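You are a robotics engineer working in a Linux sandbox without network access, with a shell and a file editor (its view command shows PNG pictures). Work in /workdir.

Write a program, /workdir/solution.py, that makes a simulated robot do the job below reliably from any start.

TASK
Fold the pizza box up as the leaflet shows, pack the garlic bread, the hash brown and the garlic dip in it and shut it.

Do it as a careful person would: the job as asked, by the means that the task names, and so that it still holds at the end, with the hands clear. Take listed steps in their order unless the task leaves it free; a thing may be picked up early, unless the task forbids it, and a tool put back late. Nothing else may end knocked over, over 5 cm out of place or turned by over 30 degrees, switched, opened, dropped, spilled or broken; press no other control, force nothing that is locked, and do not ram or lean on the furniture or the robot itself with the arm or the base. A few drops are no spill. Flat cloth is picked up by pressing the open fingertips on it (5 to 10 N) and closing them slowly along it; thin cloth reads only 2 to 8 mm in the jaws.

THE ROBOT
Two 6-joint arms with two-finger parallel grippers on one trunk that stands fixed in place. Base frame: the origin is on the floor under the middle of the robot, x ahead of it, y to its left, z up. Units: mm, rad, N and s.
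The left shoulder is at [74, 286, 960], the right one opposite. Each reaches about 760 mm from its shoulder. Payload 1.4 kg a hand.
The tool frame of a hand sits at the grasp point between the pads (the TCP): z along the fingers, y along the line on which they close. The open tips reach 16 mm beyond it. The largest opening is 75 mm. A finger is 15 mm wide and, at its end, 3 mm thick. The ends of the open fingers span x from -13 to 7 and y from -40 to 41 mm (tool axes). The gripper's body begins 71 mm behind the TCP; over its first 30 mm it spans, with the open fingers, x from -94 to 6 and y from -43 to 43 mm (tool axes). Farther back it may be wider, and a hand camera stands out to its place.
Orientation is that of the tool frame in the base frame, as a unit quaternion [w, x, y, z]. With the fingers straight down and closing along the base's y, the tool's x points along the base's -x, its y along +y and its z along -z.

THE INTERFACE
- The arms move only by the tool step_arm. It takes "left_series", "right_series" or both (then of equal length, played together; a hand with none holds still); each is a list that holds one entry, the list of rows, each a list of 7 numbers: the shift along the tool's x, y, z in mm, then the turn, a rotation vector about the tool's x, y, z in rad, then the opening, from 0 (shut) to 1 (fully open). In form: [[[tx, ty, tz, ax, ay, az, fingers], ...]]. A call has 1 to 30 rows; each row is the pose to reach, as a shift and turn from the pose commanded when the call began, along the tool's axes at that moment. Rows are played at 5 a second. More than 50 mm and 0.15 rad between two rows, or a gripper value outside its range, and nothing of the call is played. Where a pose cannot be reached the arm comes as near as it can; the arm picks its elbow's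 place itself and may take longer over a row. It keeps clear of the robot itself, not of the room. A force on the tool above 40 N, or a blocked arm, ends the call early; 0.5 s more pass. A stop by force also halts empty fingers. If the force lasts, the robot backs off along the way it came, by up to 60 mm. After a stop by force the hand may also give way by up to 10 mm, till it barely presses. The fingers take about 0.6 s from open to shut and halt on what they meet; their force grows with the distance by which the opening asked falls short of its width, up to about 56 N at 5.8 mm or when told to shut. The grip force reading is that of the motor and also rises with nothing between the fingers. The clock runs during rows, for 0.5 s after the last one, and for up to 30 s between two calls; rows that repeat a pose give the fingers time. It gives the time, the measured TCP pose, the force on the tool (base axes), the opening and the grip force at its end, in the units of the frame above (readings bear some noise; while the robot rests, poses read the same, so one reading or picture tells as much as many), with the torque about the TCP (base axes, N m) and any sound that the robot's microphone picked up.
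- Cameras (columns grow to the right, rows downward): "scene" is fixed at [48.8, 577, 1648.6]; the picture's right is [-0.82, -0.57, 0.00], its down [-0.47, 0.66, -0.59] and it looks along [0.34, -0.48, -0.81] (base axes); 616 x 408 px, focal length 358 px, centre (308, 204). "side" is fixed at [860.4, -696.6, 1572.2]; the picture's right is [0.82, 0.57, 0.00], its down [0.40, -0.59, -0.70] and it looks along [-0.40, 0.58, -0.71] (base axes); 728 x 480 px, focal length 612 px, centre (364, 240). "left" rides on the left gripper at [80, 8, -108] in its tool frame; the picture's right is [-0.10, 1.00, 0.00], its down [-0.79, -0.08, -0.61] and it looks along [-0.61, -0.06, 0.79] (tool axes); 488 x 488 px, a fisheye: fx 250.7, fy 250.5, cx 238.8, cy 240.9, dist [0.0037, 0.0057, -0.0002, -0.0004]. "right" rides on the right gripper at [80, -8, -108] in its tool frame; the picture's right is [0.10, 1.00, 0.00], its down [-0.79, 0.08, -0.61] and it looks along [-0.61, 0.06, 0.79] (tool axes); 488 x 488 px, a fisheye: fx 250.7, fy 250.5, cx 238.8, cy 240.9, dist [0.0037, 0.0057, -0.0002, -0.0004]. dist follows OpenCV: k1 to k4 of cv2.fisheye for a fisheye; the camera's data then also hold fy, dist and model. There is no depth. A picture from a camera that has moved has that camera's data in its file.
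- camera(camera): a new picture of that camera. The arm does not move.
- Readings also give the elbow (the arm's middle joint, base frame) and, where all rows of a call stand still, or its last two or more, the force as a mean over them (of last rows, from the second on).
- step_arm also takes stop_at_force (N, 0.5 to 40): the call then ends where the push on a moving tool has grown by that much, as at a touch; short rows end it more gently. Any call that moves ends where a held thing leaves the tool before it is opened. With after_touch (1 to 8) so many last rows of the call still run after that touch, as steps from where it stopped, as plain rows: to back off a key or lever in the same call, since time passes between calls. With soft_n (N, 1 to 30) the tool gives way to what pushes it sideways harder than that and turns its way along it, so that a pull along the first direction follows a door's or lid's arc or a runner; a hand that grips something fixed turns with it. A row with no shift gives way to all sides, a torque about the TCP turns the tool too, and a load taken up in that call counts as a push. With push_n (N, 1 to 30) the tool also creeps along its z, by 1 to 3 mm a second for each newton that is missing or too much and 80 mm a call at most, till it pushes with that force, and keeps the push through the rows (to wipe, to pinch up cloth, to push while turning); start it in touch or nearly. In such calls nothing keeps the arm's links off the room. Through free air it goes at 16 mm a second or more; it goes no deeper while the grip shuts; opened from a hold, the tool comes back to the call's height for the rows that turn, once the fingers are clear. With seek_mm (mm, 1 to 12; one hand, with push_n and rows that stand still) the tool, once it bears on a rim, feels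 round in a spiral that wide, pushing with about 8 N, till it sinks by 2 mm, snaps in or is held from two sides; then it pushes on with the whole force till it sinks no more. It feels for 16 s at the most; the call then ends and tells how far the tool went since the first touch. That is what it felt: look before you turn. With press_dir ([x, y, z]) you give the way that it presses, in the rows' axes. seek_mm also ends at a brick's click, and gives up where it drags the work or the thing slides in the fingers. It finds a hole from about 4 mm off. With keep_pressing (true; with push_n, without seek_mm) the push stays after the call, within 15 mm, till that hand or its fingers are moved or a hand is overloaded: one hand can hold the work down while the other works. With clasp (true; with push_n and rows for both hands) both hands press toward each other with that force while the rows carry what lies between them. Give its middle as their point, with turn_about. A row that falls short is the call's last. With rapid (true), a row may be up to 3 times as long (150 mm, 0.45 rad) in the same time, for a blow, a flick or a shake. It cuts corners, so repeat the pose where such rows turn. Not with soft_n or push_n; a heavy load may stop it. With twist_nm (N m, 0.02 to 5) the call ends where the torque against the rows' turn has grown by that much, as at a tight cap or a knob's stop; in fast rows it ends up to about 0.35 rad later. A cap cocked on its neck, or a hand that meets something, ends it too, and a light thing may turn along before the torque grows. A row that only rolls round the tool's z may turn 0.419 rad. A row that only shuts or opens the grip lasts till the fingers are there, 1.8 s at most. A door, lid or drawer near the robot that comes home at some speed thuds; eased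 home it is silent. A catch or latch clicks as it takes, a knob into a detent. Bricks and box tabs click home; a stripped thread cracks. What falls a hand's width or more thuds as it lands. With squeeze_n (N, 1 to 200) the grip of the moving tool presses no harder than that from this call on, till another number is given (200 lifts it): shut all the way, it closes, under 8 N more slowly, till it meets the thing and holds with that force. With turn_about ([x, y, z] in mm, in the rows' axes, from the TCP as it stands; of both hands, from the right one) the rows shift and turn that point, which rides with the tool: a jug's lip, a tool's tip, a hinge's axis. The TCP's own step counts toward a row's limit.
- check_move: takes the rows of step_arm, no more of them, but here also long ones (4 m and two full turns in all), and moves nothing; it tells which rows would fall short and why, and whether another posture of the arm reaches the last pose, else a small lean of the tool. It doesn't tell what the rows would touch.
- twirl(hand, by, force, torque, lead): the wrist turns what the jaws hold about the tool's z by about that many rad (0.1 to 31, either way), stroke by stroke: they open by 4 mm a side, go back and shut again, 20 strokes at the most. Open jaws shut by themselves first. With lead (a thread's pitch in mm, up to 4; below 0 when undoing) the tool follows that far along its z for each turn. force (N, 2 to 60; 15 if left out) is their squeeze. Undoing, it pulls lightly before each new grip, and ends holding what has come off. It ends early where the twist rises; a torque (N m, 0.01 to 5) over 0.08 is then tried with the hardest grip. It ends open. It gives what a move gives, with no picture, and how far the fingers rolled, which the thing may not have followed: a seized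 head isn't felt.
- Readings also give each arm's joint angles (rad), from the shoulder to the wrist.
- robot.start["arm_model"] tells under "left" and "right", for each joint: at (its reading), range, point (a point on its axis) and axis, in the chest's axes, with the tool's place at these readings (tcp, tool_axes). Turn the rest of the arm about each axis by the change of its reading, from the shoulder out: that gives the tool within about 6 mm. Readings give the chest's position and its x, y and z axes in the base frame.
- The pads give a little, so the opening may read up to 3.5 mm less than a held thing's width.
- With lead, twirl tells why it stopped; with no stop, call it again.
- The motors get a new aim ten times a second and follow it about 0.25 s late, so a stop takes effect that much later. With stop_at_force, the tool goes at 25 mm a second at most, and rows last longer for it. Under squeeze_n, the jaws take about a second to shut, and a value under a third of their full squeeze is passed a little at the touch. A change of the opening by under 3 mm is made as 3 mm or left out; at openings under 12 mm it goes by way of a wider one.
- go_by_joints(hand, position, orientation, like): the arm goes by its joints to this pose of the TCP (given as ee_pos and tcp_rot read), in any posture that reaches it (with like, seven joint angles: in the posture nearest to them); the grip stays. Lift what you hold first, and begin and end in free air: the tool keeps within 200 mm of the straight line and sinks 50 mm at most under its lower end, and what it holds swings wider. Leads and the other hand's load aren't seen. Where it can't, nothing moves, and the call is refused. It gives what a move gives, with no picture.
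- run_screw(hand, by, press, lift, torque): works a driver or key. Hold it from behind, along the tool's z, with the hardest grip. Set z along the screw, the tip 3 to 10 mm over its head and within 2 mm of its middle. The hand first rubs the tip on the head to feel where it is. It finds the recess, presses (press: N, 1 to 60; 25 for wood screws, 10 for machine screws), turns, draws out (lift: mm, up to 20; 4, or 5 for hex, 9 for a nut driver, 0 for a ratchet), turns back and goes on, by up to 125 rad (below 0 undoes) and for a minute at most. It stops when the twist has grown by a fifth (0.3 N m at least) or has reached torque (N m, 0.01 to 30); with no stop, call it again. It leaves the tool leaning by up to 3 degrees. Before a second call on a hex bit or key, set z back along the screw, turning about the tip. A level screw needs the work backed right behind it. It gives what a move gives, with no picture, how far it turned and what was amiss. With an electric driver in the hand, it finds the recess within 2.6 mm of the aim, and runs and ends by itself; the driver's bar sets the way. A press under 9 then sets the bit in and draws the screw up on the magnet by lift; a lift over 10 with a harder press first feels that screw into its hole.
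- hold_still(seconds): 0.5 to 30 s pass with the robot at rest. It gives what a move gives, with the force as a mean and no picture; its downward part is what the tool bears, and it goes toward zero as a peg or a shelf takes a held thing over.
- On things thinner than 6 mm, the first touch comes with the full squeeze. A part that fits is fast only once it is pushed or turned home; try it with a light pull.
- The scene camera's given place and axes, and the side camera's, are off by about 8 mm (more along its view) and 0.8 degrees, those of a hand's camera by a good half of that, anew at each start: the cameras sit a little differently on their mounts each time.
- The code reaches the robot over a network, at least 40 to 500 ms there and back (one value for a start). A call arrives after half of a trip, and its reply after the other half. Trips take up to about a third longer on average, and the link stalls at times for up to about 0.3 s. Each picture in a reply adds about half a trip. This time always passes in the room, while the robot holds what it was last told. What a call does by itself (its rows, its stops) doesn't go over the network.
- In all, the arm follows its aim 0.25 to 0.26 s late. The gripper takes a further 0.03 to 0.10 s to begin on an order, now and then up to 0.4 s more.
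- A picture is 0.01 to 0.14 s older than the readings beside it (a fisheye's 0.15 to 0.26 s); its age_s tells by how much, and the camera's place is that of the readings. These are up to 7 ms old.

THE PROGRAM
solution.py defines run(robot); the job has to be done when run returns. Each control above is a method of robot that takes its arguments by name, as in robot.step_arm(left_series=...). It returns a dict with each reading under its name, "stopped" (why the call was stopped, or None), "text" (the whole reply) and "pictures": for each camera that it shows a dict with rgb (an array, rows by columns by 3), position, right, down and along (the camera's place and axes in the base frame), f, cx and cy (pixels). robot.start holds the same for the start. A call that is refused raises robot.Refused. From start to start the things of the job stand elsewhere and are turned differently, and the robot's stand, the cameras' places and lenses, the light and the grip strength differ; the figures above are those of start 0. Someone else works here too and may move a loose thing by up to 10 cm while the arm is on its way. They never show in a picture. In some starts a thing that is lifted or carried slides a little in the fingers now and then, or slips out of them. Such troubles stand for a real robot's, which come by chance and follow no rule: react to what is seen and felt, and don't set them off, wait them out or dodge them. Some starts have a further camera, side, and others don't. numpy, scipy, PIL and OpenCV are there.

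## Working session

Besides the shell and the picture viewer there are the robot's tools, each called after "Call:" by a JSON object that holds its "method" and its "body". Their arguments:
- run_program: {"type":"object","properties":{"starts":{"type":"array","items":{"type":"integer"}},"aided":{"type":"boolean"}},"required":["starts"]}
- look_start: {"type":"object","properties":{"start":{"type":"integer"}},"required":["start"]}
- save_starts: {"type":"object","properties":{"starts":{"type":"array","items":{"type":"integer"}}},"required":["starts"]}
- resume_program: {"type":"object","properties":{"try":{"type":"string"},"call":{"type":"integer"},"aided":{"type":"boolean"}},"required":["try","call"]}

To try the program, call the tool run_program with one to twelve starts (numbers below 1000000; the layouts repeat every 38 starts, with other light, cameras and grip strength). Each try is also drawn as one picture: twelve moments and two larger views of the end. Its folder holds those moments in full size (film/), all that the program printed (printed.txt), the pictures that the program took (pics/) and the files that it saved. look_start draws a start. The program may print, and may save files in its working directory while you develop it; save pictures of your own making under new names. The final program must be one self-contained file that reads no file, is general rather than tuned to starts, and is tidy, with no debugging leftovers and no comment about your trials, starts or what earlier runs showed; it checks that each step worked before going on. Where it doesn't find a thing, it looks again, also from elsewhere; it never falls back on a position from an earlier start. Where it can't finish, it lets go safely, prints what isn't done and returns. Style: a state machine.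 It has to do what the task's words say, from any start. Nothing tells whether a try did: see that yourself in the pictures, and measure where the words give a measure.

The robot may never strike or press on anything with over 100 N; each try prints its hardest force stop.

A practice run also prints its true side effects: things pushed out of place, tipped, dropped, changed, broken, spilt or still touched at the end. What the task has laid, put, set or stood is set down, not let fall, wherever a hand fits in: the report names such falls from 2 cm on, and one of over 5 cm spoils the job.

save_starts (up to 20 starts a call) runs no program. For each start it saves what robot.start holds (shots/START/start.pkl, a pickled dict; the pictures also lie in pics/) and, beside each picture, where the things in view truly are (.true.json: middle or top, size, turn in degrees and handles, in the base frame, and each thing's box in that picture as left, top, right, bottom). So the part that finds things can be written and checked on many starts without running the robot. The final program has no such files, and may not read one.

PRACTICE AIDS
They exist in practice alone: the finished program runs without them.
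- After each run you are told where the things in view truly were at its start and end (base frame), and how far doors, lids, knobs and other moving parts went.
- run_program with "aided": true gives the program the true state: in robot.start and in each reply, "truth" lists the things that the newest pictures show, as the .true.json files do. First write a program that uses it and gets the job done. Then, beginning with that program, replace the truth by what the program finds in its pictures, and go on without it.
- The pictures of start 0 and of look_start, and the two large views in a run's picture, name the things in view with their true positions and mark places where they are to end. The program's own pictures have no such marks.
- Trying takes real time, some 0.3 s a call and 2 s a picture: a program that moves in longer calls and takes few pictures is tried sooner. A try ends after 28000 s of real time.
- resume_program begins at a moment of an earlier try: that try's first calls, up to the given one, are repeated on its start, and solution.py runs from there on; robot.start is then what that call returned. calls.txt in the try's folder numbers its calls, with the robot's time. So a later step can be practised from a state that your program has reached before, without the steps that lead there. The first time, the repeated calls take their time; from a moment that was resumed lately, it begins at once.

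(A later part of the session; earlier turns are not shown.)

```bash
    """Scenes after the first key and through the others, in which no fold changes by more than so many degrees."""
    for a, b in zip(keys, keys[1:]):
        for share in shares(max(abs(b.folds[name] - a.folds[name]) for name in a.folds) / degrees):
            yield Scene(mix(a.place, b.place, share), {name: mix(a.folds[name], b.folds[name], share) for name in a.folds})


class Bend(Step):
    """Pinches a panel, bends a crease well past its place, holds it till it has set, and eases it back.

    `course` gives the grip on the flat `panel`, and the scenes passed: the first, the farthest (last but one), the last.
    """

    lying = 'floor'        # the panel that stays on the table
    opening, leaving, hover, squeeze, widths, press, setting = 40, 36, 60, 200, ONE_CARD, 0, 5

    def scene(self, place, changes):
        return Scene(place, self.folds(changes))

    def box(self, scene):
        return placed(scene.place) @ inverse(panel_pose(self.lying, scene.folds))

    def tool(self, scene, grip):
        return self.box(scene) @ panel_pose(self.panel, scene.folds) @ grip

    def bearing(self, box):
        return None

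    def stop(self, scene, grip):
        tool, bears = self.tool(scene, grip), self.bearing(self.box(scene))
        return Stop(tool, push=-self.press * Z, tip=TIP if bears is None else apply(inverse(tool), bears))

    def entry(self, place, grip, first):
        """The open hand round the panel as it stands, turned as in the first scene."""
        tip = apply(placed(place) @ panel_pose(self.panel, self.belief.folds) @ grip, TIP)
        return at_tip(tip, self.tool(first, grip)[:3, :3])

    def take(self, entry, first):
        self.hands.trace(self.hand, [Stop(entry, pace=25), Stop(entry), Stop(first, self.widths[1] + 15, rows=2),
                                     Stop(first, 0, rows=2)], squeeze_n=self.squeeze)

    def leave(self, tool):
        return leave(tool, self.leaving, self.hover)

    def moments(self, place, **option):
        grip, keys = self.course(place, **option)
        entry, box, last = self.entry(place, grip, keys[0]), placed(place), keys[-1]
        moments = [self.moment(tool, self.opening, box) for tool in (entry, backed(entry, self.hover))]
        for scene in [keys[0], *scenes_through(keys, 25)][::-1]:
            box = self.box(scene)
            moments.append(self.moment(self.tool(scene, grip), self.widths[1], box, scene.folds, self.bearing(box)))
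        return moments + [self.moment(self.leave(self.tool(last, grip))[-1].tool, self.leaving, self.box(last), last.folds)]

    def grasp(self, **option):
        for near in (False, True):
            grip, keys = self.course(self.belief.place(), **option)
            entry = self.entry(self.belief.place(), grip, keys[0])
            if not near:
                self.approach(backed(entry, self.hover), self.opening)
        self.begin(self.outcome(keys))
        self.take(entry, self.tool(keys[0], grip))
        return grip, keys

    def act(self, **option):
        hands, hand = self.hands, self.hand
        grip, keys = self.grasp(**option)
        hands.expect_width(hand, *self.widths, self.panel)
        up = [self.stop(scene, grip) for scene in scenes_through(keys[:-1], 7)]
        hands.trace(hand, up + up[-1:] * 2)
        hands.wait(self.setting)
        self.belief.expect_box(keys[-2].place)
        hands.expect_width(hand, *self.widths, self.panel)
        down = [self.stop(scene, grip) for scene in scenes_through(keys[-2:], 7)]
        hands.trace(hand, down + self.leave(down[-1].tool))
        self.review(keys[-1].place)
E
cat > src/k_tray.py <<'E'


# --------------------------------------------------------------------------
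# The tray.  Flat card cannot be pinched off the table, so each side is begun at its front ear.
# --------------------------------------------------------------------------

class LiftEar(Step):
    """One fingertip stands on the side wall, the other takes the ear's free edge, and the hand rolls."""

    options = choices(flip=EITHER_WAY)
    LENGTH, TOP = 162.7 - EAR_V, 42
    INSET = WIDEST - 6 - LENGTH

    def __init__(self, hands, end):
        super().__init__(hands)
        self.side, self.ear, self.sign = 'side' + end, 'front ear' + end, SIGNS[end]
        self.touching, self.spot = (self.ear,), (self.sign * 120, -EAR_V, 0)
        self.station = at(400 if end == '-' else 385, 330)

    def done(self):
        return self.angle(self.ear) > 11 or self.angle(self.side) > 22

    def stop(self, box, flip, roll, between, lift=0, press=0, inset=INSET, **more):
        """Rolled round the standing fingertip, with `between` mm from pad to pad."""
        tip = TIP + flip * between / 2 * Y
        axes = turn(-X, roll) @ tool_axes(-Z, -flip * X)
        return Stop(box @ at_tip([self.sign * 122.5, inset - EAR_V, CARD + lift], axes, tip),
                    push=-press * Z, tip=tip, **more)

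    def moments(self, place, flip):
        box = placed(place)
        return [self.moment(self.stop(box, flip, roll, 72, lift).tool, 70, box, bears=apply(box, self.spot))
                for roll, lift in ((self.TOP + 2, 0), (20, 0), (-4, 0), (0, 60))]

    def act(self, flip):
        hands, hand, span = self.hands, self.hand, self.INSET + self.LENGTH - 1
        self.approach(self.stop(self.belief.box(), flip, 0, OPEN, 60).tool, OPEN)
        self.begin({self.ear: 18.0})
        stop = partial(self.stop, self.belief.box(), flip)
        hands.trace(hand, [stop(-3.5, span + 7, 9), stop(-3.5, span + 7, 5), stop(-3.5, span + 7, 0, 2, rows=2),
                           stop(-3.5, span, 0, 2, opening=span * JAW, rows=2), stop(-3.5, span, 0, 15, rows=2),
                           stop(-3.5, span, 0, 15, opening=0, rows=3)], squeeze_n=8)
        hands.expect_width(hand, 55, 74, 'ear')
        spans = ((roll, self.INSET * cosd(roll) + math.sqrt(self.LENGTH ** 2 - (self.INSET * sind(roll) + 2) ** 2))
                 for roll in (0, 4, 8, *np.linspace(14, self.TOP, 5), self.TOP))
        hands.trace(hand, [stop(roll, span, 0, 15) for roll, span in spans], squeeze_n=8, gripping=False)
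        hands.trace(hand, [stop(self.TOP, WIDEST, 3, opening=OPEN, rows=2),
                           stop(0.7 * self.TOP, WIDEST, 12, inset=self.INSET + 5),
                           *[stop(0, WIDEST, 55, inset=self.INSET + 10)] * 2], gripping=False)
        self.review(self.belief.place(), 4.0)


def slides(usual, *others):
    """Ways in which the box may slide while a crease is bent, to keep the hand within its reach."""
    return {usual: 0, **{other: 1 + np.linalg.norm(np.subtract(other, usual)) / 40 for other in others}}


class StartSide(Bend):
    """The raised ear is taken by its two edges, and lifts the side wall with it."""

    opening, leaving, squeeze, widths, press = 66, 66, 45, (36, 47), 5

    def __init__(self, hands, end):
        super().__init__(hands)
        self.panel, self.ear, self.sign = 'side' + end, 'front ear' + end, SIGNS[end]
        self.touching, self.spot = (self.panel, self.ear, 'back ear' + end), (self.sign * 110, -60, 0)
        self.station = at(400, 330) if end == '-' else at(370, 310)
        slide = slides((-60, 0), (-30, 0), (0, 0)) if end == '-' else slides((10, 0), (40, 0), (70, 0))
        self.options = choices(flip=EITHER_WAY, top={64: 0, 60: 3, 56: 7}, slide=slide)

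    def done(self):
        return self.angle(self.panel) > 22

    def course(self, place, flip, top, slide):
        grip = at_tip([self.sign * 126.5, -EAR_V - 33 * cosd(self.angle(self.ear)), 5.5], tool_axes(-Z, flip * Y))
        end = place if self.sign < 0 else place - at(min(40, place[0] - self.room.edge - 55))
        return grip, [self.scene(place, {}), self.scene(place + at(*slide), {self.panel: top}),
                      self.scene(end, {self.panel: KEEPS * top})]

    def take(self, entry, first):
        self.hands.trace(self.hand, [Stop(backed(entry, 15)), Stop(entry, rows=2), Stop(entry, 0)], squeeze_n=self.squeeze)

    def leave(self, tool):
        return leave(tool, self.leaving, 20)[:3] + [Stop(raised(backed(tool, 40), 30))] * 2

    def outcome(self, keys):
        return {self.panel: 0.54 * keys[1].folds[self.panel]}


class FoldSide(Bend):
    """The slanting side wall is pinched by its faces.  The far one must stand by itself; the near one is held later."""

    opening, leaving, hover, press = 56, 56, 55, 2

    def __init__(self, hands, end):
        super().__init__(hands)
        self.panel, self.sign = 'side' + end, SIGNS[end]
        self.ears = 'front ear' + end, 'back ear' + end
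        self.touching = self.panel, *self.ears, 'front ear-', 'front ear+', 'side-', 'side+'
        self.spot = self.sign * 80, -40, 0
        ahead = {32: 0, 36: 1, 40: 2, 44: 4, 48: 7}
        if end == '+':
            self.station, self.setting, self.enough = at(335, 300), 12, 83
            self.options = choices(flip=EITHER_WAY, ahead=ahead, top={153: 0, 150: 4},
                                   slide=slides((80, 30), (110, 30), (50, 30), (50, 0)))
        else:
            self.station, self.setting, self.enough = at(415, 300), 6, 72
            self.options = choices(flip=EITHER_WAY, ahead=ahead, top={136: 0, 132: 3},
                                   slide=slides((-55, 0), (-85, 0), (-25, 0)))

    def done(self):
        return self.angle(self.panel) > self.enough

    def course(self, place, flip, ahead, top, slide):
        now, far = self.angle(self.panel), place + at(*slide)
        end = far - at(0, slide[1]) if self.sign > 0 else place + at(-25, -45, -4)
        return (pinch((self.sign * (SIDE_U + 35), -70), (-self.sign, 0), flip),
                [self.scene(place, {self.panel: min(now + ahead, max(now, 80))}), self.scene(far, {self.panel: top}),
                 self.scene(end, {self.panel: 100 if self.sign > 0 else 80})])

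    def entry(self, place, grip, first):
        """The hand stands steeper than the wall, with its outer fingertip just over the table."""
        steep, now = first.folds[self.panel], self.angle(self.panel)
        if now > 55:
            return super().entry(place, grip, first)
        tool = backed(self.tool(first, grip), -35)
        outward = tool[:3, 1] * np.sign(self.sign * tool[:3, 1] @ placed(place)[:3, 0])
        far = WALL * sind(steep - now) + CARD / 2 + 6
        height = max(10, ((far + 2) * cosd(steep) + 2) / sind(steep))
        return pose(outward * (far - finger_offset(self.opening))) @ backed(tool, height)

    def take(self, entry, first):
        trace = partial(self.hands.trace, self.hand, gripping=False)
        trace([Stop(backed(entry, 15)), Stop(entry, rows=2), Stop(entry, 30, rows=2), Stop(entry, 0)], squeeze_n=14)
        trace([Stop(first, rows=3), Stop(first, rows=2)], squeeze_n=25)
        trace([Stop(first, rows=3)], squeeze_n=200)

    def outcome(self, keys):
        top = keys[1].folds[self.panel]
        ears = {ear: -21.0 if top > 140 else min(self.angle(ear), 8.0) for ear in self.ears}
        return {self.panel: 0.585 * top, **ears}


class FoldEar(Bend):
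    """An ear of an upright side is pinched from above and turned in, while the side is pressed on the table."""

    press = 8

    def __init__(self, hands, name):
        super().__init__(hands)
        self.panel, self.side, self.sign = name, 'side' + name[-1], SIGNS[name[-1]]
        self.way = -1 if name.startswith('front') else 1
        self.touching, self.spot = (name, self.side), (self.sign * 70, self.way * 90, 0)
        self.station = at(390, 255, -4)
        top, self.setting, self.enough = (150, 8, 77) if self.way < 0 else (140, 4, 70)
        self.options = choices(flip=EITHER_WAY, top={top: 0, top - 6: 4})

    def done(self):
        return self.angle(self.panel) > self.enough

    def bearing(self, box):
        return apply(box, [self.sign * SIDE_U, -self.way * 10, 0])

    def course(self, place, flip, top):
        side = np.clip(self.angle(self.side), 84, 92)
        steps = (side, max(self.angle(self.panel), 8)), (88, top), (side, KEEPS * top)
        return (pinch((self.sign * 128, self.way * (EAR_V + 45)), (-self.sign, 0), flip),
                [self.scene(place, {self.side: wall, self.panel: ear}) for wall, ear in steps])

    def outcome(self, keys):
        return {self.panel: 0.578 * keys[1].folds[self.panel]}


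class RaiseFront(Bend):
    """The left hand lifts the blank by its near side, so that the right can pinch the front wall's faces."""

    hand, panel, station, touching, spot = 'right', 'front', at(385, 245, -8), FRONT_PARTS, (0, -130, 0)
    opening, hover, press, setting = 66, 80, 2, 2.5
    options = choices(flip=EITHER_WAY, wall_flip=EITHER_WAY, u={-45: 0, -65: 2})
    WALL_GRIP = 45, 22

    def done(self):
        return self.angle('front') > 32 or self.angle('top') > 35

    @staticmethod
    def lifted(place, degrees):
        return place_of(placed(place) @ about([WING_EDGE_U, 0, 0], turn(Y, degrees)))

    def course(self, place, flip, wall_flip, u):
        steps = (self.lifted(place, 17), 18), (place, 42), (place, 84), (place, KEEPS * 84)
        return pinch((u, FRONT_V - 38), (0, 1), flip), [self.scene(where, {'front': angle}) for where, angle in steps]

    def entry(self, place, grip, first):
        return pose(-12 * self.box(first)[:3, 2]) @ self.tool(first, grip)

    def leave(self, tool):
        return leave(tool, self.leaving, 90)

    def moments(self, place, **option):
        grip = wall_grip(84, *self.WALL_GRIP, option['wall_flip'])
        return super().moments(place, **option) + [
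            self.moment(backed(box @ grip, back), 36, box, hand='left', touching=('side-',))
            for box in (placed(place), placed(self.lifted(place, 17))) for back in (0, 60)]

    def grasp(self, **option):
        hands = self.hands
        hands.park('right')
        wall = take_wall(self, *self.WALL_GRIP, option['wall_flip'])
        for near in (False, True):
            place = self.belief.place()
            grip, keys = self.course(place, **option)
            entry, tool = self.entry(place, grip, keys[0]), self.tool(keys[0], grip)
            if not near:
                hands.travel('right', raised(backed(entry, self.hover), 40), self.opening)
                hands.look('right')
        self.begin({'front': 42.0})
        hands.trace('left', [Stop(placed(self.lifted(place, degrees)) @ wall) for degrees in (3, 6, 9, 12, 15, 17, 17)])
        hands.trace('right', [Stop(backed(entry, self.hover)), Stop(backed(entry, 6), pace=20), Stop(backed(entry, 6))])
        hands.trace('right', [Stop(blend(entry, tool, 0.5), 45), Stop(tool, 22), Stop(tool, 12), Stop(tool, 0)], squeeze_n=200)
        if not ONE_CARD[0] < hands.width('right') < ONE_CARD[1]:
            hands.let_go('right')
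            hands.trace('left', [Stop(placed(place) @ wall, rows=5)])
            raise Failed('the right hand has missed the front wall')
        held = self.box(keys[0]) @ wall
        hands.trace('left', leave(held)[1:3] + [Stop(pose([0, 80, 40]) @ backed(held, 60))])
        return grip, keys


class CreaseRim(Bend):
    """Bends the first crease of the narrow wall top; the fingertips end just short of it."""

    hand, panel, station, touching, spot = 'right', 'top', at(385, 245, -8), FRONT_PARTS, (0, -130, 0)
    opening, leaving, hover, squeeze, press = 30, 30, 62, 25, 2
    options = choices(flip=EITHER_WAY, u={-45: 0, -65: 2},
                      slide=slides((-25, -65, -6), (0, -65, -6), (-25, -100, -6), (0, -100, -14), (0, -30, -6)))

    def done(self):
        return self.angle('top') > 38

    def course(self, place, flip, u, slide):
        front, far = self.angle('front'), place + at(*slide)
        return (pinch((u, TOP_V - 1.5), (0, 1), flip),
                [self.scene(place, {}), self.scene(mix(place, far, 0.75), {'front': 14, 'top': 72}),
                 self.scene(far, {'front': 14, 'top': 96}), self.scene(far, {'front': (front + 14) / 2, 'top': 53})])

    def outcome(self, keys):
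        return {'front': 22.0, 'top': 53.0, 'inner': self.angle('inner')}


class RollFront(Step):
    """The left hand holds the near side upright.  One finger of the right raises the front wall and rolls the
    inner wall over the ears; then the jaws squeeze all three, and stroke the tabs down into their slots."""

    hand, station, touching, spot = 'right', at(362, 185, -14), FRONT_PARTS, (0, -100, 0)
    options = choices(flip=EITHER_WAY, wall_flip=EITHER_WAY, v={55: 0, 72: 1})
    #        the hand's lean, the inner wall's fold, how far down it the finger is, the opening, the force
    ROLLING = [(40, 0, 33, 53, 4), (34, 8, 33, 48, 8), (28, 17, 34, 44, 11), (22, 27, 35, 40, 11),
               (16, 37, 37, 37, 10), (10, 47, 39, 33, 9), (5, 57, 41, 29, 8), (0, 65, 43, 25, 7), (0, 65, 43, 25, 7)]
    TRAY = {'front': 89.5, 'top': 89.0, 'inner': 91.0, 'side-': 89.5, 'side+': 89.5, 'front ear-': 90.0, 'front ear+': 90.0}

    def done(self):
        return self.angle('front') > 82 and self.angle('inner') > 75

    @staticmethod
    def finger(box, flip, front, top, lean, inner, along, opening, force):
        """The upper fingertip on the outside of the inner wall."""
        wall = box @ panel_pose('inner', {'front': front, 'top': top, 'inner': inner})
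        axes = box[:3, :3] @ tool_axes([0, sind(lean), -cosd(lean)], flip * X)
        tip = TIP - flip * finger_offset(opening) * Y
        return Stop(at_tip(apply(wall, [-15, INNER_V - along, 0]), axes, tip), opening, force * wall[:3, 2], tip)

    def stops(self, box, flip):
        finger = partial(self.finger, box, flip)
        front, top, inner = (self.angle(name) for name in ('front', 'top', 'inner'))
        rising = [finger(mix(front, 90, k), mix(top, 88, k * k), 50 - 10 * k, inner, 28 + 5 * k, 58 - 5 * k, 4 * k)
                  for k in np.linspace(0, 1, 9)]
        rolling = [finger(90, 90, lean, max(fold, inner), *more) for lean, fold, *more in self.ROLLING]
        return rising, rolling, finger(90, 90, 0, 90, 41, 9.4, 0).tool

    def moments(self, place, flip, wall_flip, v):
        box, bears = placed(place), apply(placed(place), [-SIDE_U, v, 0])
        rising, rolling, shut = self.stops(box, flip)
        tools = backed(rising[0].tool, 40), rising[0].tool, rising[-1].tool, rolling[-1].tool, raised(shut, 60)
        return ([self.moment(tool, 40, box) for tool in tools] + [self.moment(shut, 10, box)] +
                [self.moment(backed(box @ wall_grip(angle, v, 24, wall_flip), back), 30, box, None, bears, 'left', ('side-',))
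                 for angle, back in ((84, 0), (84, 60), (91, 0))])

    def act(self, flip, wall_flip, v):
        hands = self.hands
        hands.park('right')
        take_wall(self, v, 24, wall_flip)
        holding = self.belief.box() @ wall_grip(91, v, 24, wall_flip)
        hands.trace('left', [Stop(holding, rows=3), Stop(holding, push=-8 * Z, rows=3)])
        self.begin(self.TRAY)
        self.belief.expect_folds({'side-': 91.0}, 2.0)
        self.approach(backed(self.stops(self.belief.box(), flip)[0][0].tool, 40), 58)
        rising, rolling, shut = self.stops(self.belief.box(), flip)
        trace, clicks = partial(hands.trace, 'right', gripping=False), hands.clicks
        trace([Stop(rising[0].tool, pace=25), *rising[1:], rolling[0]], squeeze_n=200)
        trace(rolling[1:])
        trace([Stop(shut, 16), Stop(shut, 0, rows=5)])
        hands.expect_width('right', 6, 12, 'rolled front wall')
        trace([Stop(shut, rows=3)] + [Stop(raised(shut, -down)) for down in (2, 4, 6, 6)], squeeze_n=7)
        trace([Stop(raised(shut, -4), 24, rows=2), Stop(raised(shut, 25)), Stop(raised(shut, 60))])
        if hands.clicks == clicks:
            raise Failed('the tabs have not clicked')
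        self.belief.expect_folds(self.TRAY, 2.0)
        rim = self.belief.box() @ at_tip(RIM + Z, tool_axes(-Z, -Y))
        hands.travel('right', raised(rim, 30))
        trace([Stop(rim, push=-force * Z, rows=3, pace=15) for force in (3, 18)] + [Stop(raised(rim, 60), rows=2)])
        hands.trace('left', leave(holding, distance=70))
        self.before = {'front': 51.0, 'top': 56.0, 'inner': 51.0}
        self.review(self.belief.place(), 1.5)
E
cat > src/l_lid.py <<'E'


# --------------------------------------------------------------------------
# The lid, the food, and shutting the box
# --------------------------------------------------------------------------

class RaiseBack(Bend):
    """The tray is tipped over onto its back wall while the lid lies on the table, which leaves the lid raised."""

    panel, lying, station, touching, spot = 'floor', 'back', at(370, 185, -15), tuple(PANELS), (0, 150, 0)
    opening, widths = 36, (6, 12)
    options = choices(top={88: 0, 84: 2, 80: 4, 72: 8}, u={50: 0, 0: 1}, lean={25: 0, 12: 1},
                      slide=slides((30, -215, 15), (30, -165, 15), (60, -215, 15), (0, -215, 15), (60, -165, 25)))

    def done(self):
        return self.angle('back') > 15

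    def course(self, place, top, u, lean, slide):
        flat = self.scene(place, {'back': 0.0})
        return (at_tip([u, -103.2, 23], tool_axes([sind(lean), 0, -cosd(lean)], -X)),
                [flat, self.scene(place + at(*slide), {'back': top}), flat])

    def outcome(self, keys):
        return {'back': 0.32 * keys[1].folds['back'], 'lid': 7.0, 'back ear-': 83.0, 'back ear+': 83.0}


class FoldWing(Bend):
    """The left hand holds the box with its lid toward the right hand, which turns a wing up from the lid's end."""

    hand, touching = 'right', ('back', 'lid', 'flap', 'wing-', 'wing+')
    opening, leaving, hover, setting = 50, 24, 75, 10
    options = choices(top={157: 0, 153: 4}, slant={10: 0, 20: 2})

    def __init__(self, hands, end):
        super().__init__(hands)
        self.panel, self.sign = 'wing' + end, SIGNS[end]
        self.spot = self.sign * 60, 280, 60
        self.station = at(400, 215, -213, 20) if end == '-' else at(415, 215, -197, 20)

    def done(self):
        return self.angle(self.panel) > 84

    def run(self):
        if self.hands.grip is None:
            raise Failed('the box is not held')
        super().run()

    def course(self, place, top, slant):
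        grip = pinch((self.sign * (WING_U + 27), 331), (-self.sign * sind(slant), -cosd(slant)), -self.sign)
        return grip, [self.scene(place, {self.panel: angle}) for angle in (self.angle(self.panel), top, 0.6 * top)]

    def outcome(self, keys):
        return {self.panel: 0.586 * keys[1].folds[self.panel], 'lid': self.angle('lid') + 1}


class FoldFlap(Bend):
    """The flap is left a little short of square, so that it will wedge against the front wall."""

    panel, station, touching, spot = 'flap', at(365, 145, -15), FoldWing.touching, (0, 320, 100)
    opening, leaving, setting = 56, 40, 6
    options = choices(slant={50: 0, 70: 0, 90: 0}, u={0: 0, -40: 1}, flip=EITHER_WAY, first={20: 0, 0: 0},
                      lower={0: 0, 8: 2, 16: 5})

    def done(self):
        return self.angle('flap') > 68

    def course(self, place, slant, u, flip, first, lower):
        back = self.angle('back')
        steps = (back, max(first, self.angle('flap'))), (back - lower, 132), (back, KEEPS * 132)
        return (pinch((u, FLAP_V + 16), (cosd(slant), -sind(slant)), flip),
                [self.scene(place, {'back': wall, 'flap': flap}) for wall, flap in steps])

    def outcome(self, keys):
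        return {'flap': 78.0, 'back': self.angle('back'), 'lid': self.angle('lid')}


class Shut(Step):
    """The right hand stands on the rim, to hold the tray down and to guide the flap; the left pushes the lid over."""

    station, touching, spot = at(365, 145, -15), tuple(PANELS), (0, -40, 50)
    options = choices(flip={-1: 0, 1: 3}, lean={24: 0, 12: 1, 0: 2})
    #          the lid's fold, how far from its crease it is pushed, the fingers' slope
    LOWERING = [(22, 162, 48), (30, 153, 50), (38, 144, 52), (46, 135, 54), (54, 126, 56), (62, 118, 58), (70, 110, 60)]
    SHUT = {'back': 88.0, 'lid': 93.0, 'flap': 86.0, 'back ear-': 89.0}

    def done(self):
        return self.angle('back') > 80 and self.angle('back') + self.angle('lid') > 174

    @staticmethod
    def pusher(box, lean, back, lid, far, slope, force=2.0):
        """The shut fingers on the outside of the lid."""
        panel = box @ panel_pose('lid', {'back': back, 'lid': lid})
        axes = box[:3, :3] @ tool_axes(turn(Y, -lean) @ [0, -cosd(slope), -sind(slope)], -X)
        off, rest = max(0, slope - back - lid + 9), FLAP_V - LID_V - far + 1.5
        tip = apply(panel, [-35, LID_V + far + rest * (1 - cosd(off)), -2.5 - rest * sind(off)])
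        return Stop(at_tip(tip, axes), 0, force * panel[:3, 2])

    @staticmethod
    def guide(box, flip, tilt, opening, force=0, v=-104, lift=0, **more):
        """The outer fingertip on the rim; the inner one, when it opens, bends the flap in."""
        axes = tool_axes([0, sind(tilt), -cosd(tilt)], flip * X)
        tip = TIP + flip * (finger_offset(opening) + 1.5) * Y
        return Stop(box @ at_tip([0, v, 51 + lift], axes, tip), opening, -force * Z, tip, **more)

    def course(self):
        back, lid = self.angle('back'), self.angle('lid')
        rising = [(mix(back, 88, k), mix(lid, max(lid, 16), k), 186 - 16 * k, 68 - 20 * k) for k in np.linspace(0, 1, 7)]
        return rising + rising[-1:] + [(90, *stage) for stage in self.LOWERING if stage[0] > lid]

    def moments(self, place, flip, lean):
        box, stages = placed(place), self.course()[::2] + [(90, 90, 106, 60)]
        moments = [self.moment(self.pusher(box, lean, *stage).tool, 0, box, self.folds({'back': stage[0], 'lid': stage[1]}))
                   for stage in stages]
        moments.append(self.moment(pose(25 * box[:3, 1]) @ moments[0].tool, 0, box))
        poses = (30, 30, -104, 50, 0), (30, 0, -104, 0, 40), (30, 0, -104, 0, 60), (21, 8, -104, 0, 76), (21, 8, -170, 70, 84)
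        return moments + [self.moment(self.guide(box, flip, tilt, opening, 0, v, lift).tool, opening, box,
                                      self.folds({'back': 90, 'lid': lid}), apply(box, RIM), 'right', FRONT_PARTS + ('lid', 'flap'))
                          for tilt, opening, v, lift, lid in poses]

    def act(self, flip, lean):
        hands = self.hands
        left, right = (partial(hands.trace, hand, gripping=False) for hand in HANDS)
        hands.park('left')
        self.approach(self.guide(self.belief.box(), flip, 30, 30, lift=50).tool, 30, 'right')
        box = self.belief.box()
        push, guide = partial(self.pusher, box, lean), partial(self.guide, box, flip)
        right([guide(30, 0, lift=30), guide(30, 0, lift=6, pace=20), guide(30, 0, lift=6),
               guide(30, 0, rows=2), guide(30, 0, 12, rows=3)], squeeze_n=200)
        stops = [push(*stage) for stage in self.course()]
        hands.travel('left', pose(25 * box[:3, 1]) @ stops[0].tool, 0)
        self.begin(self.SHUT)
        self.before.update(back=50.0, lid=40.0)
        left(stops + stops[-1:] * 2)
        right([guide(26, 0, 12), guide(21, 0, 12), guide(21, 8, 12, rows=3)])
        left([push(90, lid, 106, 60, 3) for lid in (74, 77, 80, 82, 82, 82)])
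        right([guide(21, 8, rows=2), guide(21, 8, v=-125, lift=12), guide(21, 8, v=-170, lift=70)])
        left([push(90, lid, 106, 60, force) for lid, force in ((86, 4), (90, 5), (90, 10), (90, 10))])
        hands.wait(6)
        home = push(90, 90, 106, 60).tool
        left([Stop(raised(home, 25), rows=2), Stop(raised(home, 90)), Stop(raised(home, 90))])
        self.review(self.belief.place(), 3.0)


class Align(Shut):
    """Brings the empty box to where it can be shut."""

    ready = False

    def done(self):
        return self.ready

    def act(self, **option):
        self.ready = True


class Pack(Step):
    """Sets a food down at its slot in the box."""

    hand, attempts = 'right', 5

    def __init__(self, hands, name):
        super().__init__(hands)
        self.name, self.food = name, FOODS[name]
        if self.food.length > self.food.width:
            spins = {whole + off: abs(off) / 3 for off in (0, -14, 14, -27, 27) for whole in (0, 180)}
            turns = {90: 0, 75: 1, 105: 1, 60: 3}
        else:
            spins, turns = dict.fromkeys(range(0, 360, 20), 0), {90: 0, 70: 0, 110: 0, 50: 0.5, 30: 1}
        self.options = choices(spin=spins, tilt={22: 0, 12: 1, 30: 1, 0: 2, 38: 2}, cant={0: 0, -9: 4, 9: 4},
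                               shift={0: 0, -18: 3} if self.food.length > 90 else {0: 0}, laid=turns)

    def local(self, name):
        return apply(inverse(self.belief.box()), self.room.foods[name][:3, 3])

    def done(self):
        return self.name in self.room.foods and (np.abs(self.local(self.name)[:2]) < 85).all()

    def obstacles(self):
        return self.room.without(self.name)

    def tools(self, box, spin, tilt, cant, shift, laid):
        """The tool where it takes the food and where it sets it down, and the food's pose there."""
        low = 4 + 4 * sind(tilt) + 25 * abs(sind(cant))
        grip = at_tip([shift + (7 - low / 2) * sind(tilt) / cosd(tilt), 0, low],
                      turn(X, cant) @ turn(Y, -tilt) @ tool_axes(-Z, -X))
        slot, spun = box @ pose([*self.food.slot, CARD], turn(Z, laid)), pose(axes=turn(Z, spin))
        return self.room.foods[self.name] @ spun @ grip, slot @ grip, slot @ inverse(spun)

    def moments(self, place, **option):
        box = placed(place)
        take, put, _ = self.tools(box, **option)
        return [self.moment(raised(tool, lift), width, box)
                for tool, width in ((take, 70), (put, self.food.width + 12)) for lift in (0, 67)]

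    def run(self):
        if self.name not in self.room.foods:
            locate_foods(self.hands, [self.name])
        if not self.done():
            super().run()

    def spy(self, near, reach):
        """Looks for the food with the right hand's camera; it is forgotten unless it is seen."""
        self.room.foods.pop(self.name, None)
        if not sight_food(self.hands, self.hands.view(self.hands.picture('right')), self.name, near[:2, 3], reach):
            raise Moved(f'the {self.name} is not where it was')

    def act(self, **option):
        hands, width = self.hands, self.food.width
        planned = self.room.foods[self.name]
        hands.travel('right', raised(self.tools(self.belief.box(), **option)[0], 60))
        self.spy(planned, 36)
        found = self.room.foods[self.name]
        off = 0 if self.food.length == width else (heading(found) - heading(planned) + 90) % 180 - 90
        self.room.foods[self.name] = pose(found[:3, 3], turn(Z, heading(planned) + off))
        if gap(planned, self.room.foods[self.name])[0] > 15 or abs(off) > 12:
            raise Moved(f'the {self.name} has moved')
        take, put, _ = self.tools(self.belief.box(), **option)
        hands.trace('right', [Stop(take, pace=20), Stop(take), Stop(take, width + 12), Stop(take, 0)], squeeze_n=5)
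        self.holds()
        hands.trace('right', [Stop(raised(take, 56), pace=20), Stop(raised(put, 63), pace=30, swing=True), Stop(raised(put, 63))])
        self.holds()
        if not hands.look('right'):
            hands.look('scene')
        _, put, laid = self.tools(self.belief.box(), **option)
        hands.trace('right', [Stop(raised(put, 63)), Stop(raised(put, 2), pace=20), Stop(raised(put, 2)),
                              Stop(raised(put, 2), width + 12, rows=2), Stop(raised(put, 65), pace=25),
                              Stop(raised(put, 65), OPEN, rows=2)])
        self.spy(laid, 36)

    def holds(self):
        self.hands.expect_width('right', self.food.width - 16, self.food.width + 14, self.name)

    def recover(self):
        self.room.foods.pop(self.name, None)
        self.room.update()
        super().recover()
E
cat > src/m_job.py <<'E'


# --------------------------------------------------------------------------
# The survey, and the job as a state machine
# --------------------------------------------------------------------------

def sight_food(hands, view, name, middle, reach):
    """Looks for a food in one view, and notes it if it is seen: in the box, on the board or on the table."""
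    room, box, foot = hands.room, hands.belief.box(), BOARD_TOP
    for _ in range(2):
        where, score = find_food(view, FOODS[name], foot, middle, reach)
        middle, reach = where[:2, 3], 24
        if (np.abs(apply(inverse(box), where[:3, 3])[:2]) < 100).all():
            foot = TABLE + CARD
        elif room.board is not None and (np.abs(apply(inverse(room.board), where[:3, 3])) > BOARD.max(0))[:2].any():
            foot = TABLE
    if score > 0.58:
        room.foods[name] = where
    room.update()
    return score > 0.58


def locate_foods(hands, names):
    """Looks from above with the right hand, then with the fixed cameras, till all these foods are seen."""
    def views():
        for y in (-250, -120, -380, hands.belief.place()[1]):
            yield from map(hands.view, hands.tour('right', np.array([420, y, TABLE]), [(250, 0, 22, 0)]))
        hands.park('right')
        yield from (hands.view(hands.picture(camera)) for camera in hands.fixed)

    hands.park('left')
    for view in views():
        names = [name for name in names if not sight_food(hands, view, name, (480, -130), 380)]
        if not names:
            return
    raise Failed(f'the {" and the ".join(names)} cannot be found')


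class Survey(Step):
    """Finds the blank and what stands round it, and measures the arms and cameras against the blank."""

    attempts, finished = 3, False

    def done(self):
        return self.finished

    def find_blank(self, pictures):
        found = [find_box(self.hands.view(picture), {}, at(420, 150), (200, 250, 60)) for picture in pictures]
        place, score = max(found, key=lambda result: result[1])
        self.belief.expect_box(place, 15)
        return score > 0.5

    def measure(self, hand, spot):
        """Gives the pictures that were taken on the way."""
        pictures, seen = [], 0
        for picture in self.hands.tour(hand, apply(self.belief.box(), spot)):
            if hand not in self.hands.mounted:
                self.hands.fit_mount(picture)
            seen += self.hands.recognise(picture)
            pictures.append(picture)
        if seen < 2:
            raise Failed(f'the {hand} hand does not see the blank')
        return pictures

    def run(self):
        hands, room = self.hands, self.room
        pictures = [hands.picture(camera) for camera in (*HANDS, *hands.fixed)]
        for picture in pictures[:2]:
            hands.fit_mount(picture)
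        if not self.find_blank(pictures):
            hands.park(*HANDS)
            if not self.find_blank([hands.picture(camera) for camera in ('left', *hands.fixed)]):
                raise Failed('the blank cannot be found')
        pictures = pictures[:1] + self.measure('left', (0, 0, 0))
        ahead = [*hands.tour('left', np.array([330, 250, TABLE]), [(260, 0, 65, 0)])]
        hands.park(*HANDS)
        fixed = [picture for picture in map(hands.picture, hands.fixed) if hands.recognise(picture) or True]
        place, score = find_leaflet([hands.view(picture) for picture in ahead + fixed])
        room.leaflet = placed(at(*place)) if score > 0.45 else None
        pictures += fixed + [hands.picture(hand) for hand in HANDS]
        room.edge = find_table_edge([hands.view(picture) for picture in pictures], self.belief.place()[0] - 120)[0]
        room.update()
        self.measure('right', (-20, -170, 0))
        locate_foods(hands, list(FOODS))
        spots = np.array([where[:2, 3] for where in room.foods.values()])
        row = np.linalg.svd(spots - spots.mean(0))[2][0]
        room.board = placed(at(*spots.mean(0), math.degrees(math.atan2(row[1], row[0]))))
        room.update()
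        self.finished = True

    def recover(self):
        self.hands.park(*HANDS)


class Job:
    """The state machine.  A state is left for the next once its step is seen to be done; where the step fails,
    the hands are freed and the machine goes on from the state that is named for that, or from the same."""

    def __init__(self, robot):
        self.robot, self.hands = robot, Hands(robot)
        table = [
            # state, its step, and the state after a failure
            ('survey', Survey),
            ('lift the near ear', partial(LiftEar, end='-')),
            ('start the near side', partial(StartSide, end='-'), 'lift the near ear'),
            ('lift the far ear', partial(LiftEar, end='+')),
            ('start the far side', partial(StartSide, end='+'), 'lift the far ear'),
            ('fold the far side', partial(FoldSide, end='+'), 'lift the far ear'),
            ('fold the near side', partial(FoldSide, end='-'), 'lift the near ear'),
            ('fold the far front ear', partial(FoldEar, name='front ear+')),
            ('fold the near front ear', partial(FoldEar, name='front ear-')),
            ('fold the far back ear', partial(FoldEar, name='back ear+')),
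            ('fold the near back ear', partial(FoldEar, name='back ear-')),
            ('raise the front wall', RaiseFront),
            ('crease the rim', CreaseRim, 'raise the front wall'),
            ('roll the front wall over', RollFront, 'fold the far side'),
            ('raise the back wall', RaiseBack),
            ('take the box up', TakeBox),
            ('fold the first wing', partial(FoldWing, end='-'), 'take the box up'),
            ('fold the second wing', partial(FoldWing, end='+'), 'take the box up'),
            ('put the box down', PutBox),
            ('fold the flap', FoldFlap),
            ('set the box ready', Align),
            *((f'pack the {name}', partial(Pack, name=name)) for name in FOODS),
            ('shut the lid', Shut),
        ]
        self.states = [state for state, *_ in table]
        self.steps = {state: step(self.hands) for state, step, *_ in table}
        self.after_success = dict(zip(self.states, self.states[1:] + [None]))
        self.after_failure = {state: (*back, state)[0] for state, _, *back in table}
        self.attempts = Counter()

    def advance(self, state):
        """Works at a state once, and gives the next."""
        step = self.steps[state]
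        if step.done():
            return self.after_success[state]
        if self.attempts[state] >= step.attempts:
            raise Failed(f'cannot {state}')
        try:
            self.attempts[state] += 1
            step.run()
        except Moved as trouble:
            print(f'{state}: {trouble}')
            self.attempts[state] -= 0.7
        except (Failed, self.robot.Refused) as trouble:
            print(f'{state}: {trouble}')
            step.recover()
            return self.after_failure[state]
        return state

    def run(self):
        state = self.states[0]
        try:
            while state is not None:
                state = self.advance(state)
            print('The box is folded, packed and shut.')
        except (Failed, self.robot.Refused) as trouble:
            print(f'Giving up: {trouble}.  Not done: ' + ', '.join(self.states[self.states.index(state):]) + '.')
        self.withdraw()

    def withdraw(self):
        hands = self.hands
        with contextlib.suppress(Failed, self.robot.Refused):
            if hands.grip is not None:
                self.steps['put the box down'].act()
        for hand in HANDS[::-1]:
            with contextlib.suppress(Failed, self.robot.Refused):
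                hands.park(hand)


def run(robot):
    Job(robot).run()
E
python3 - <<'E'
def sub(f,a,b):
    s=open(f).read(); assert a in s,(f,a); open(f,'w').write(s.replace(a,b))
sub('src/a_geometry.py',"import copy\n","import contextlib\nimport copy\n")
sub('src/a_geometry.py',"from collections import Counter, namedtuple\n","from collections import Counter, namedtuple\nfrom functools import partial\n")
sub('src/i_hands.py',"""                       for hand in HANDS}

""","""                       for hand in HANDS}
        self.mounted = set()        # the hands whose camera has been measured against the fingers
        self.fixed = [camera for camera in ('scene', 'side') if camera in robot.start['pictures']]

    def fit_mount(self, picture):
        result = fit_mount(picture, self.mounts[picture.camera])
        if result is not None and picture.camera not in self.mounted:
            self.belief.reset(picture.camera, *result)
            self.mounted.add(picture.camera)

""")
E
cat dev/fake.py
```

```text
"""dry run of an experiment: a robot that just follows its rows"""
import pickle,sys,json,glob,numpy as np
g={}; exec(compile(open('/workdir/solution.py').read(),'solution.py','exec'),g); globals().update(g)
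class Fake:
    class Refused(Exception): pass
    def __init__(s,n):
        s.start=pickle.load(open(f'/workdir/shots/{n}/start.pkl','rb')); L=pickle.load(open('/workdir/dev/layouts.pkl','rb'))[n]
        for k in TN: L.setdefault('pizza box '+k,dict(name='pizza box '+k,now=0.))
        s.start['truth']=list(L.values()); s.r=dict(s.start); s.ch={h:Chain(s.start['arm_model'][h],np.array(s.start['chest position'])) for h in HANDS}
    def step_arm(s,**kw):
        for h in HANDS:
            if h+'_series' in kw:
                rows=np.array(kw[h+'_series'][0]); json.dumps(kw); T0=read_pose(s.r,h); Ts=[T0]+[T0@pose(r[:3],rotation(r[3:6])) for r in rows]
                assert len(rows)<=30 and all(gap(a,b)[0]<=50 and gap(a,b)[1]<=.15 for a,b in zip(Ts,Ts[1:])),'row too long'
                if s.ch[h].slack(np.array(Ts)).min()<-0.05: print('LIMIT',s.ch[h].slack(np.array(Ts)).min())
                T=Ts[-1]; q=Rotation.from_matrix(T[:3,:3]).as_quat(); a=s.ch[h].solve([T])[0]
                s.r.update({h+'_ee_pos':T[:3,3],h+'_tcp_rot':[q[3],*q[:3]],h+'_gripper_width':rows[-1,6]*75,h+'_joint angles':np.insert(a,2,0),'t':s.r['t']+.2*len(rows)+.8})
        return dict(s.r)
    def hold_still(s,seconds): s.r['t']+=seconds; return dict(s.r)
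    def camera(s,camera): s.r['t']+=.6; return dict(s.r)
class F: share=1
g['Body'].touched=lambda *a:0
g['dev_look']=lambda *a,**k:F; g['fit_mount']=lambda *a:(np.zeros(6),np.eye(6))
import os; os.chdir('/tmp'); g['run'](Fake(int(sys.argv[1])))
```

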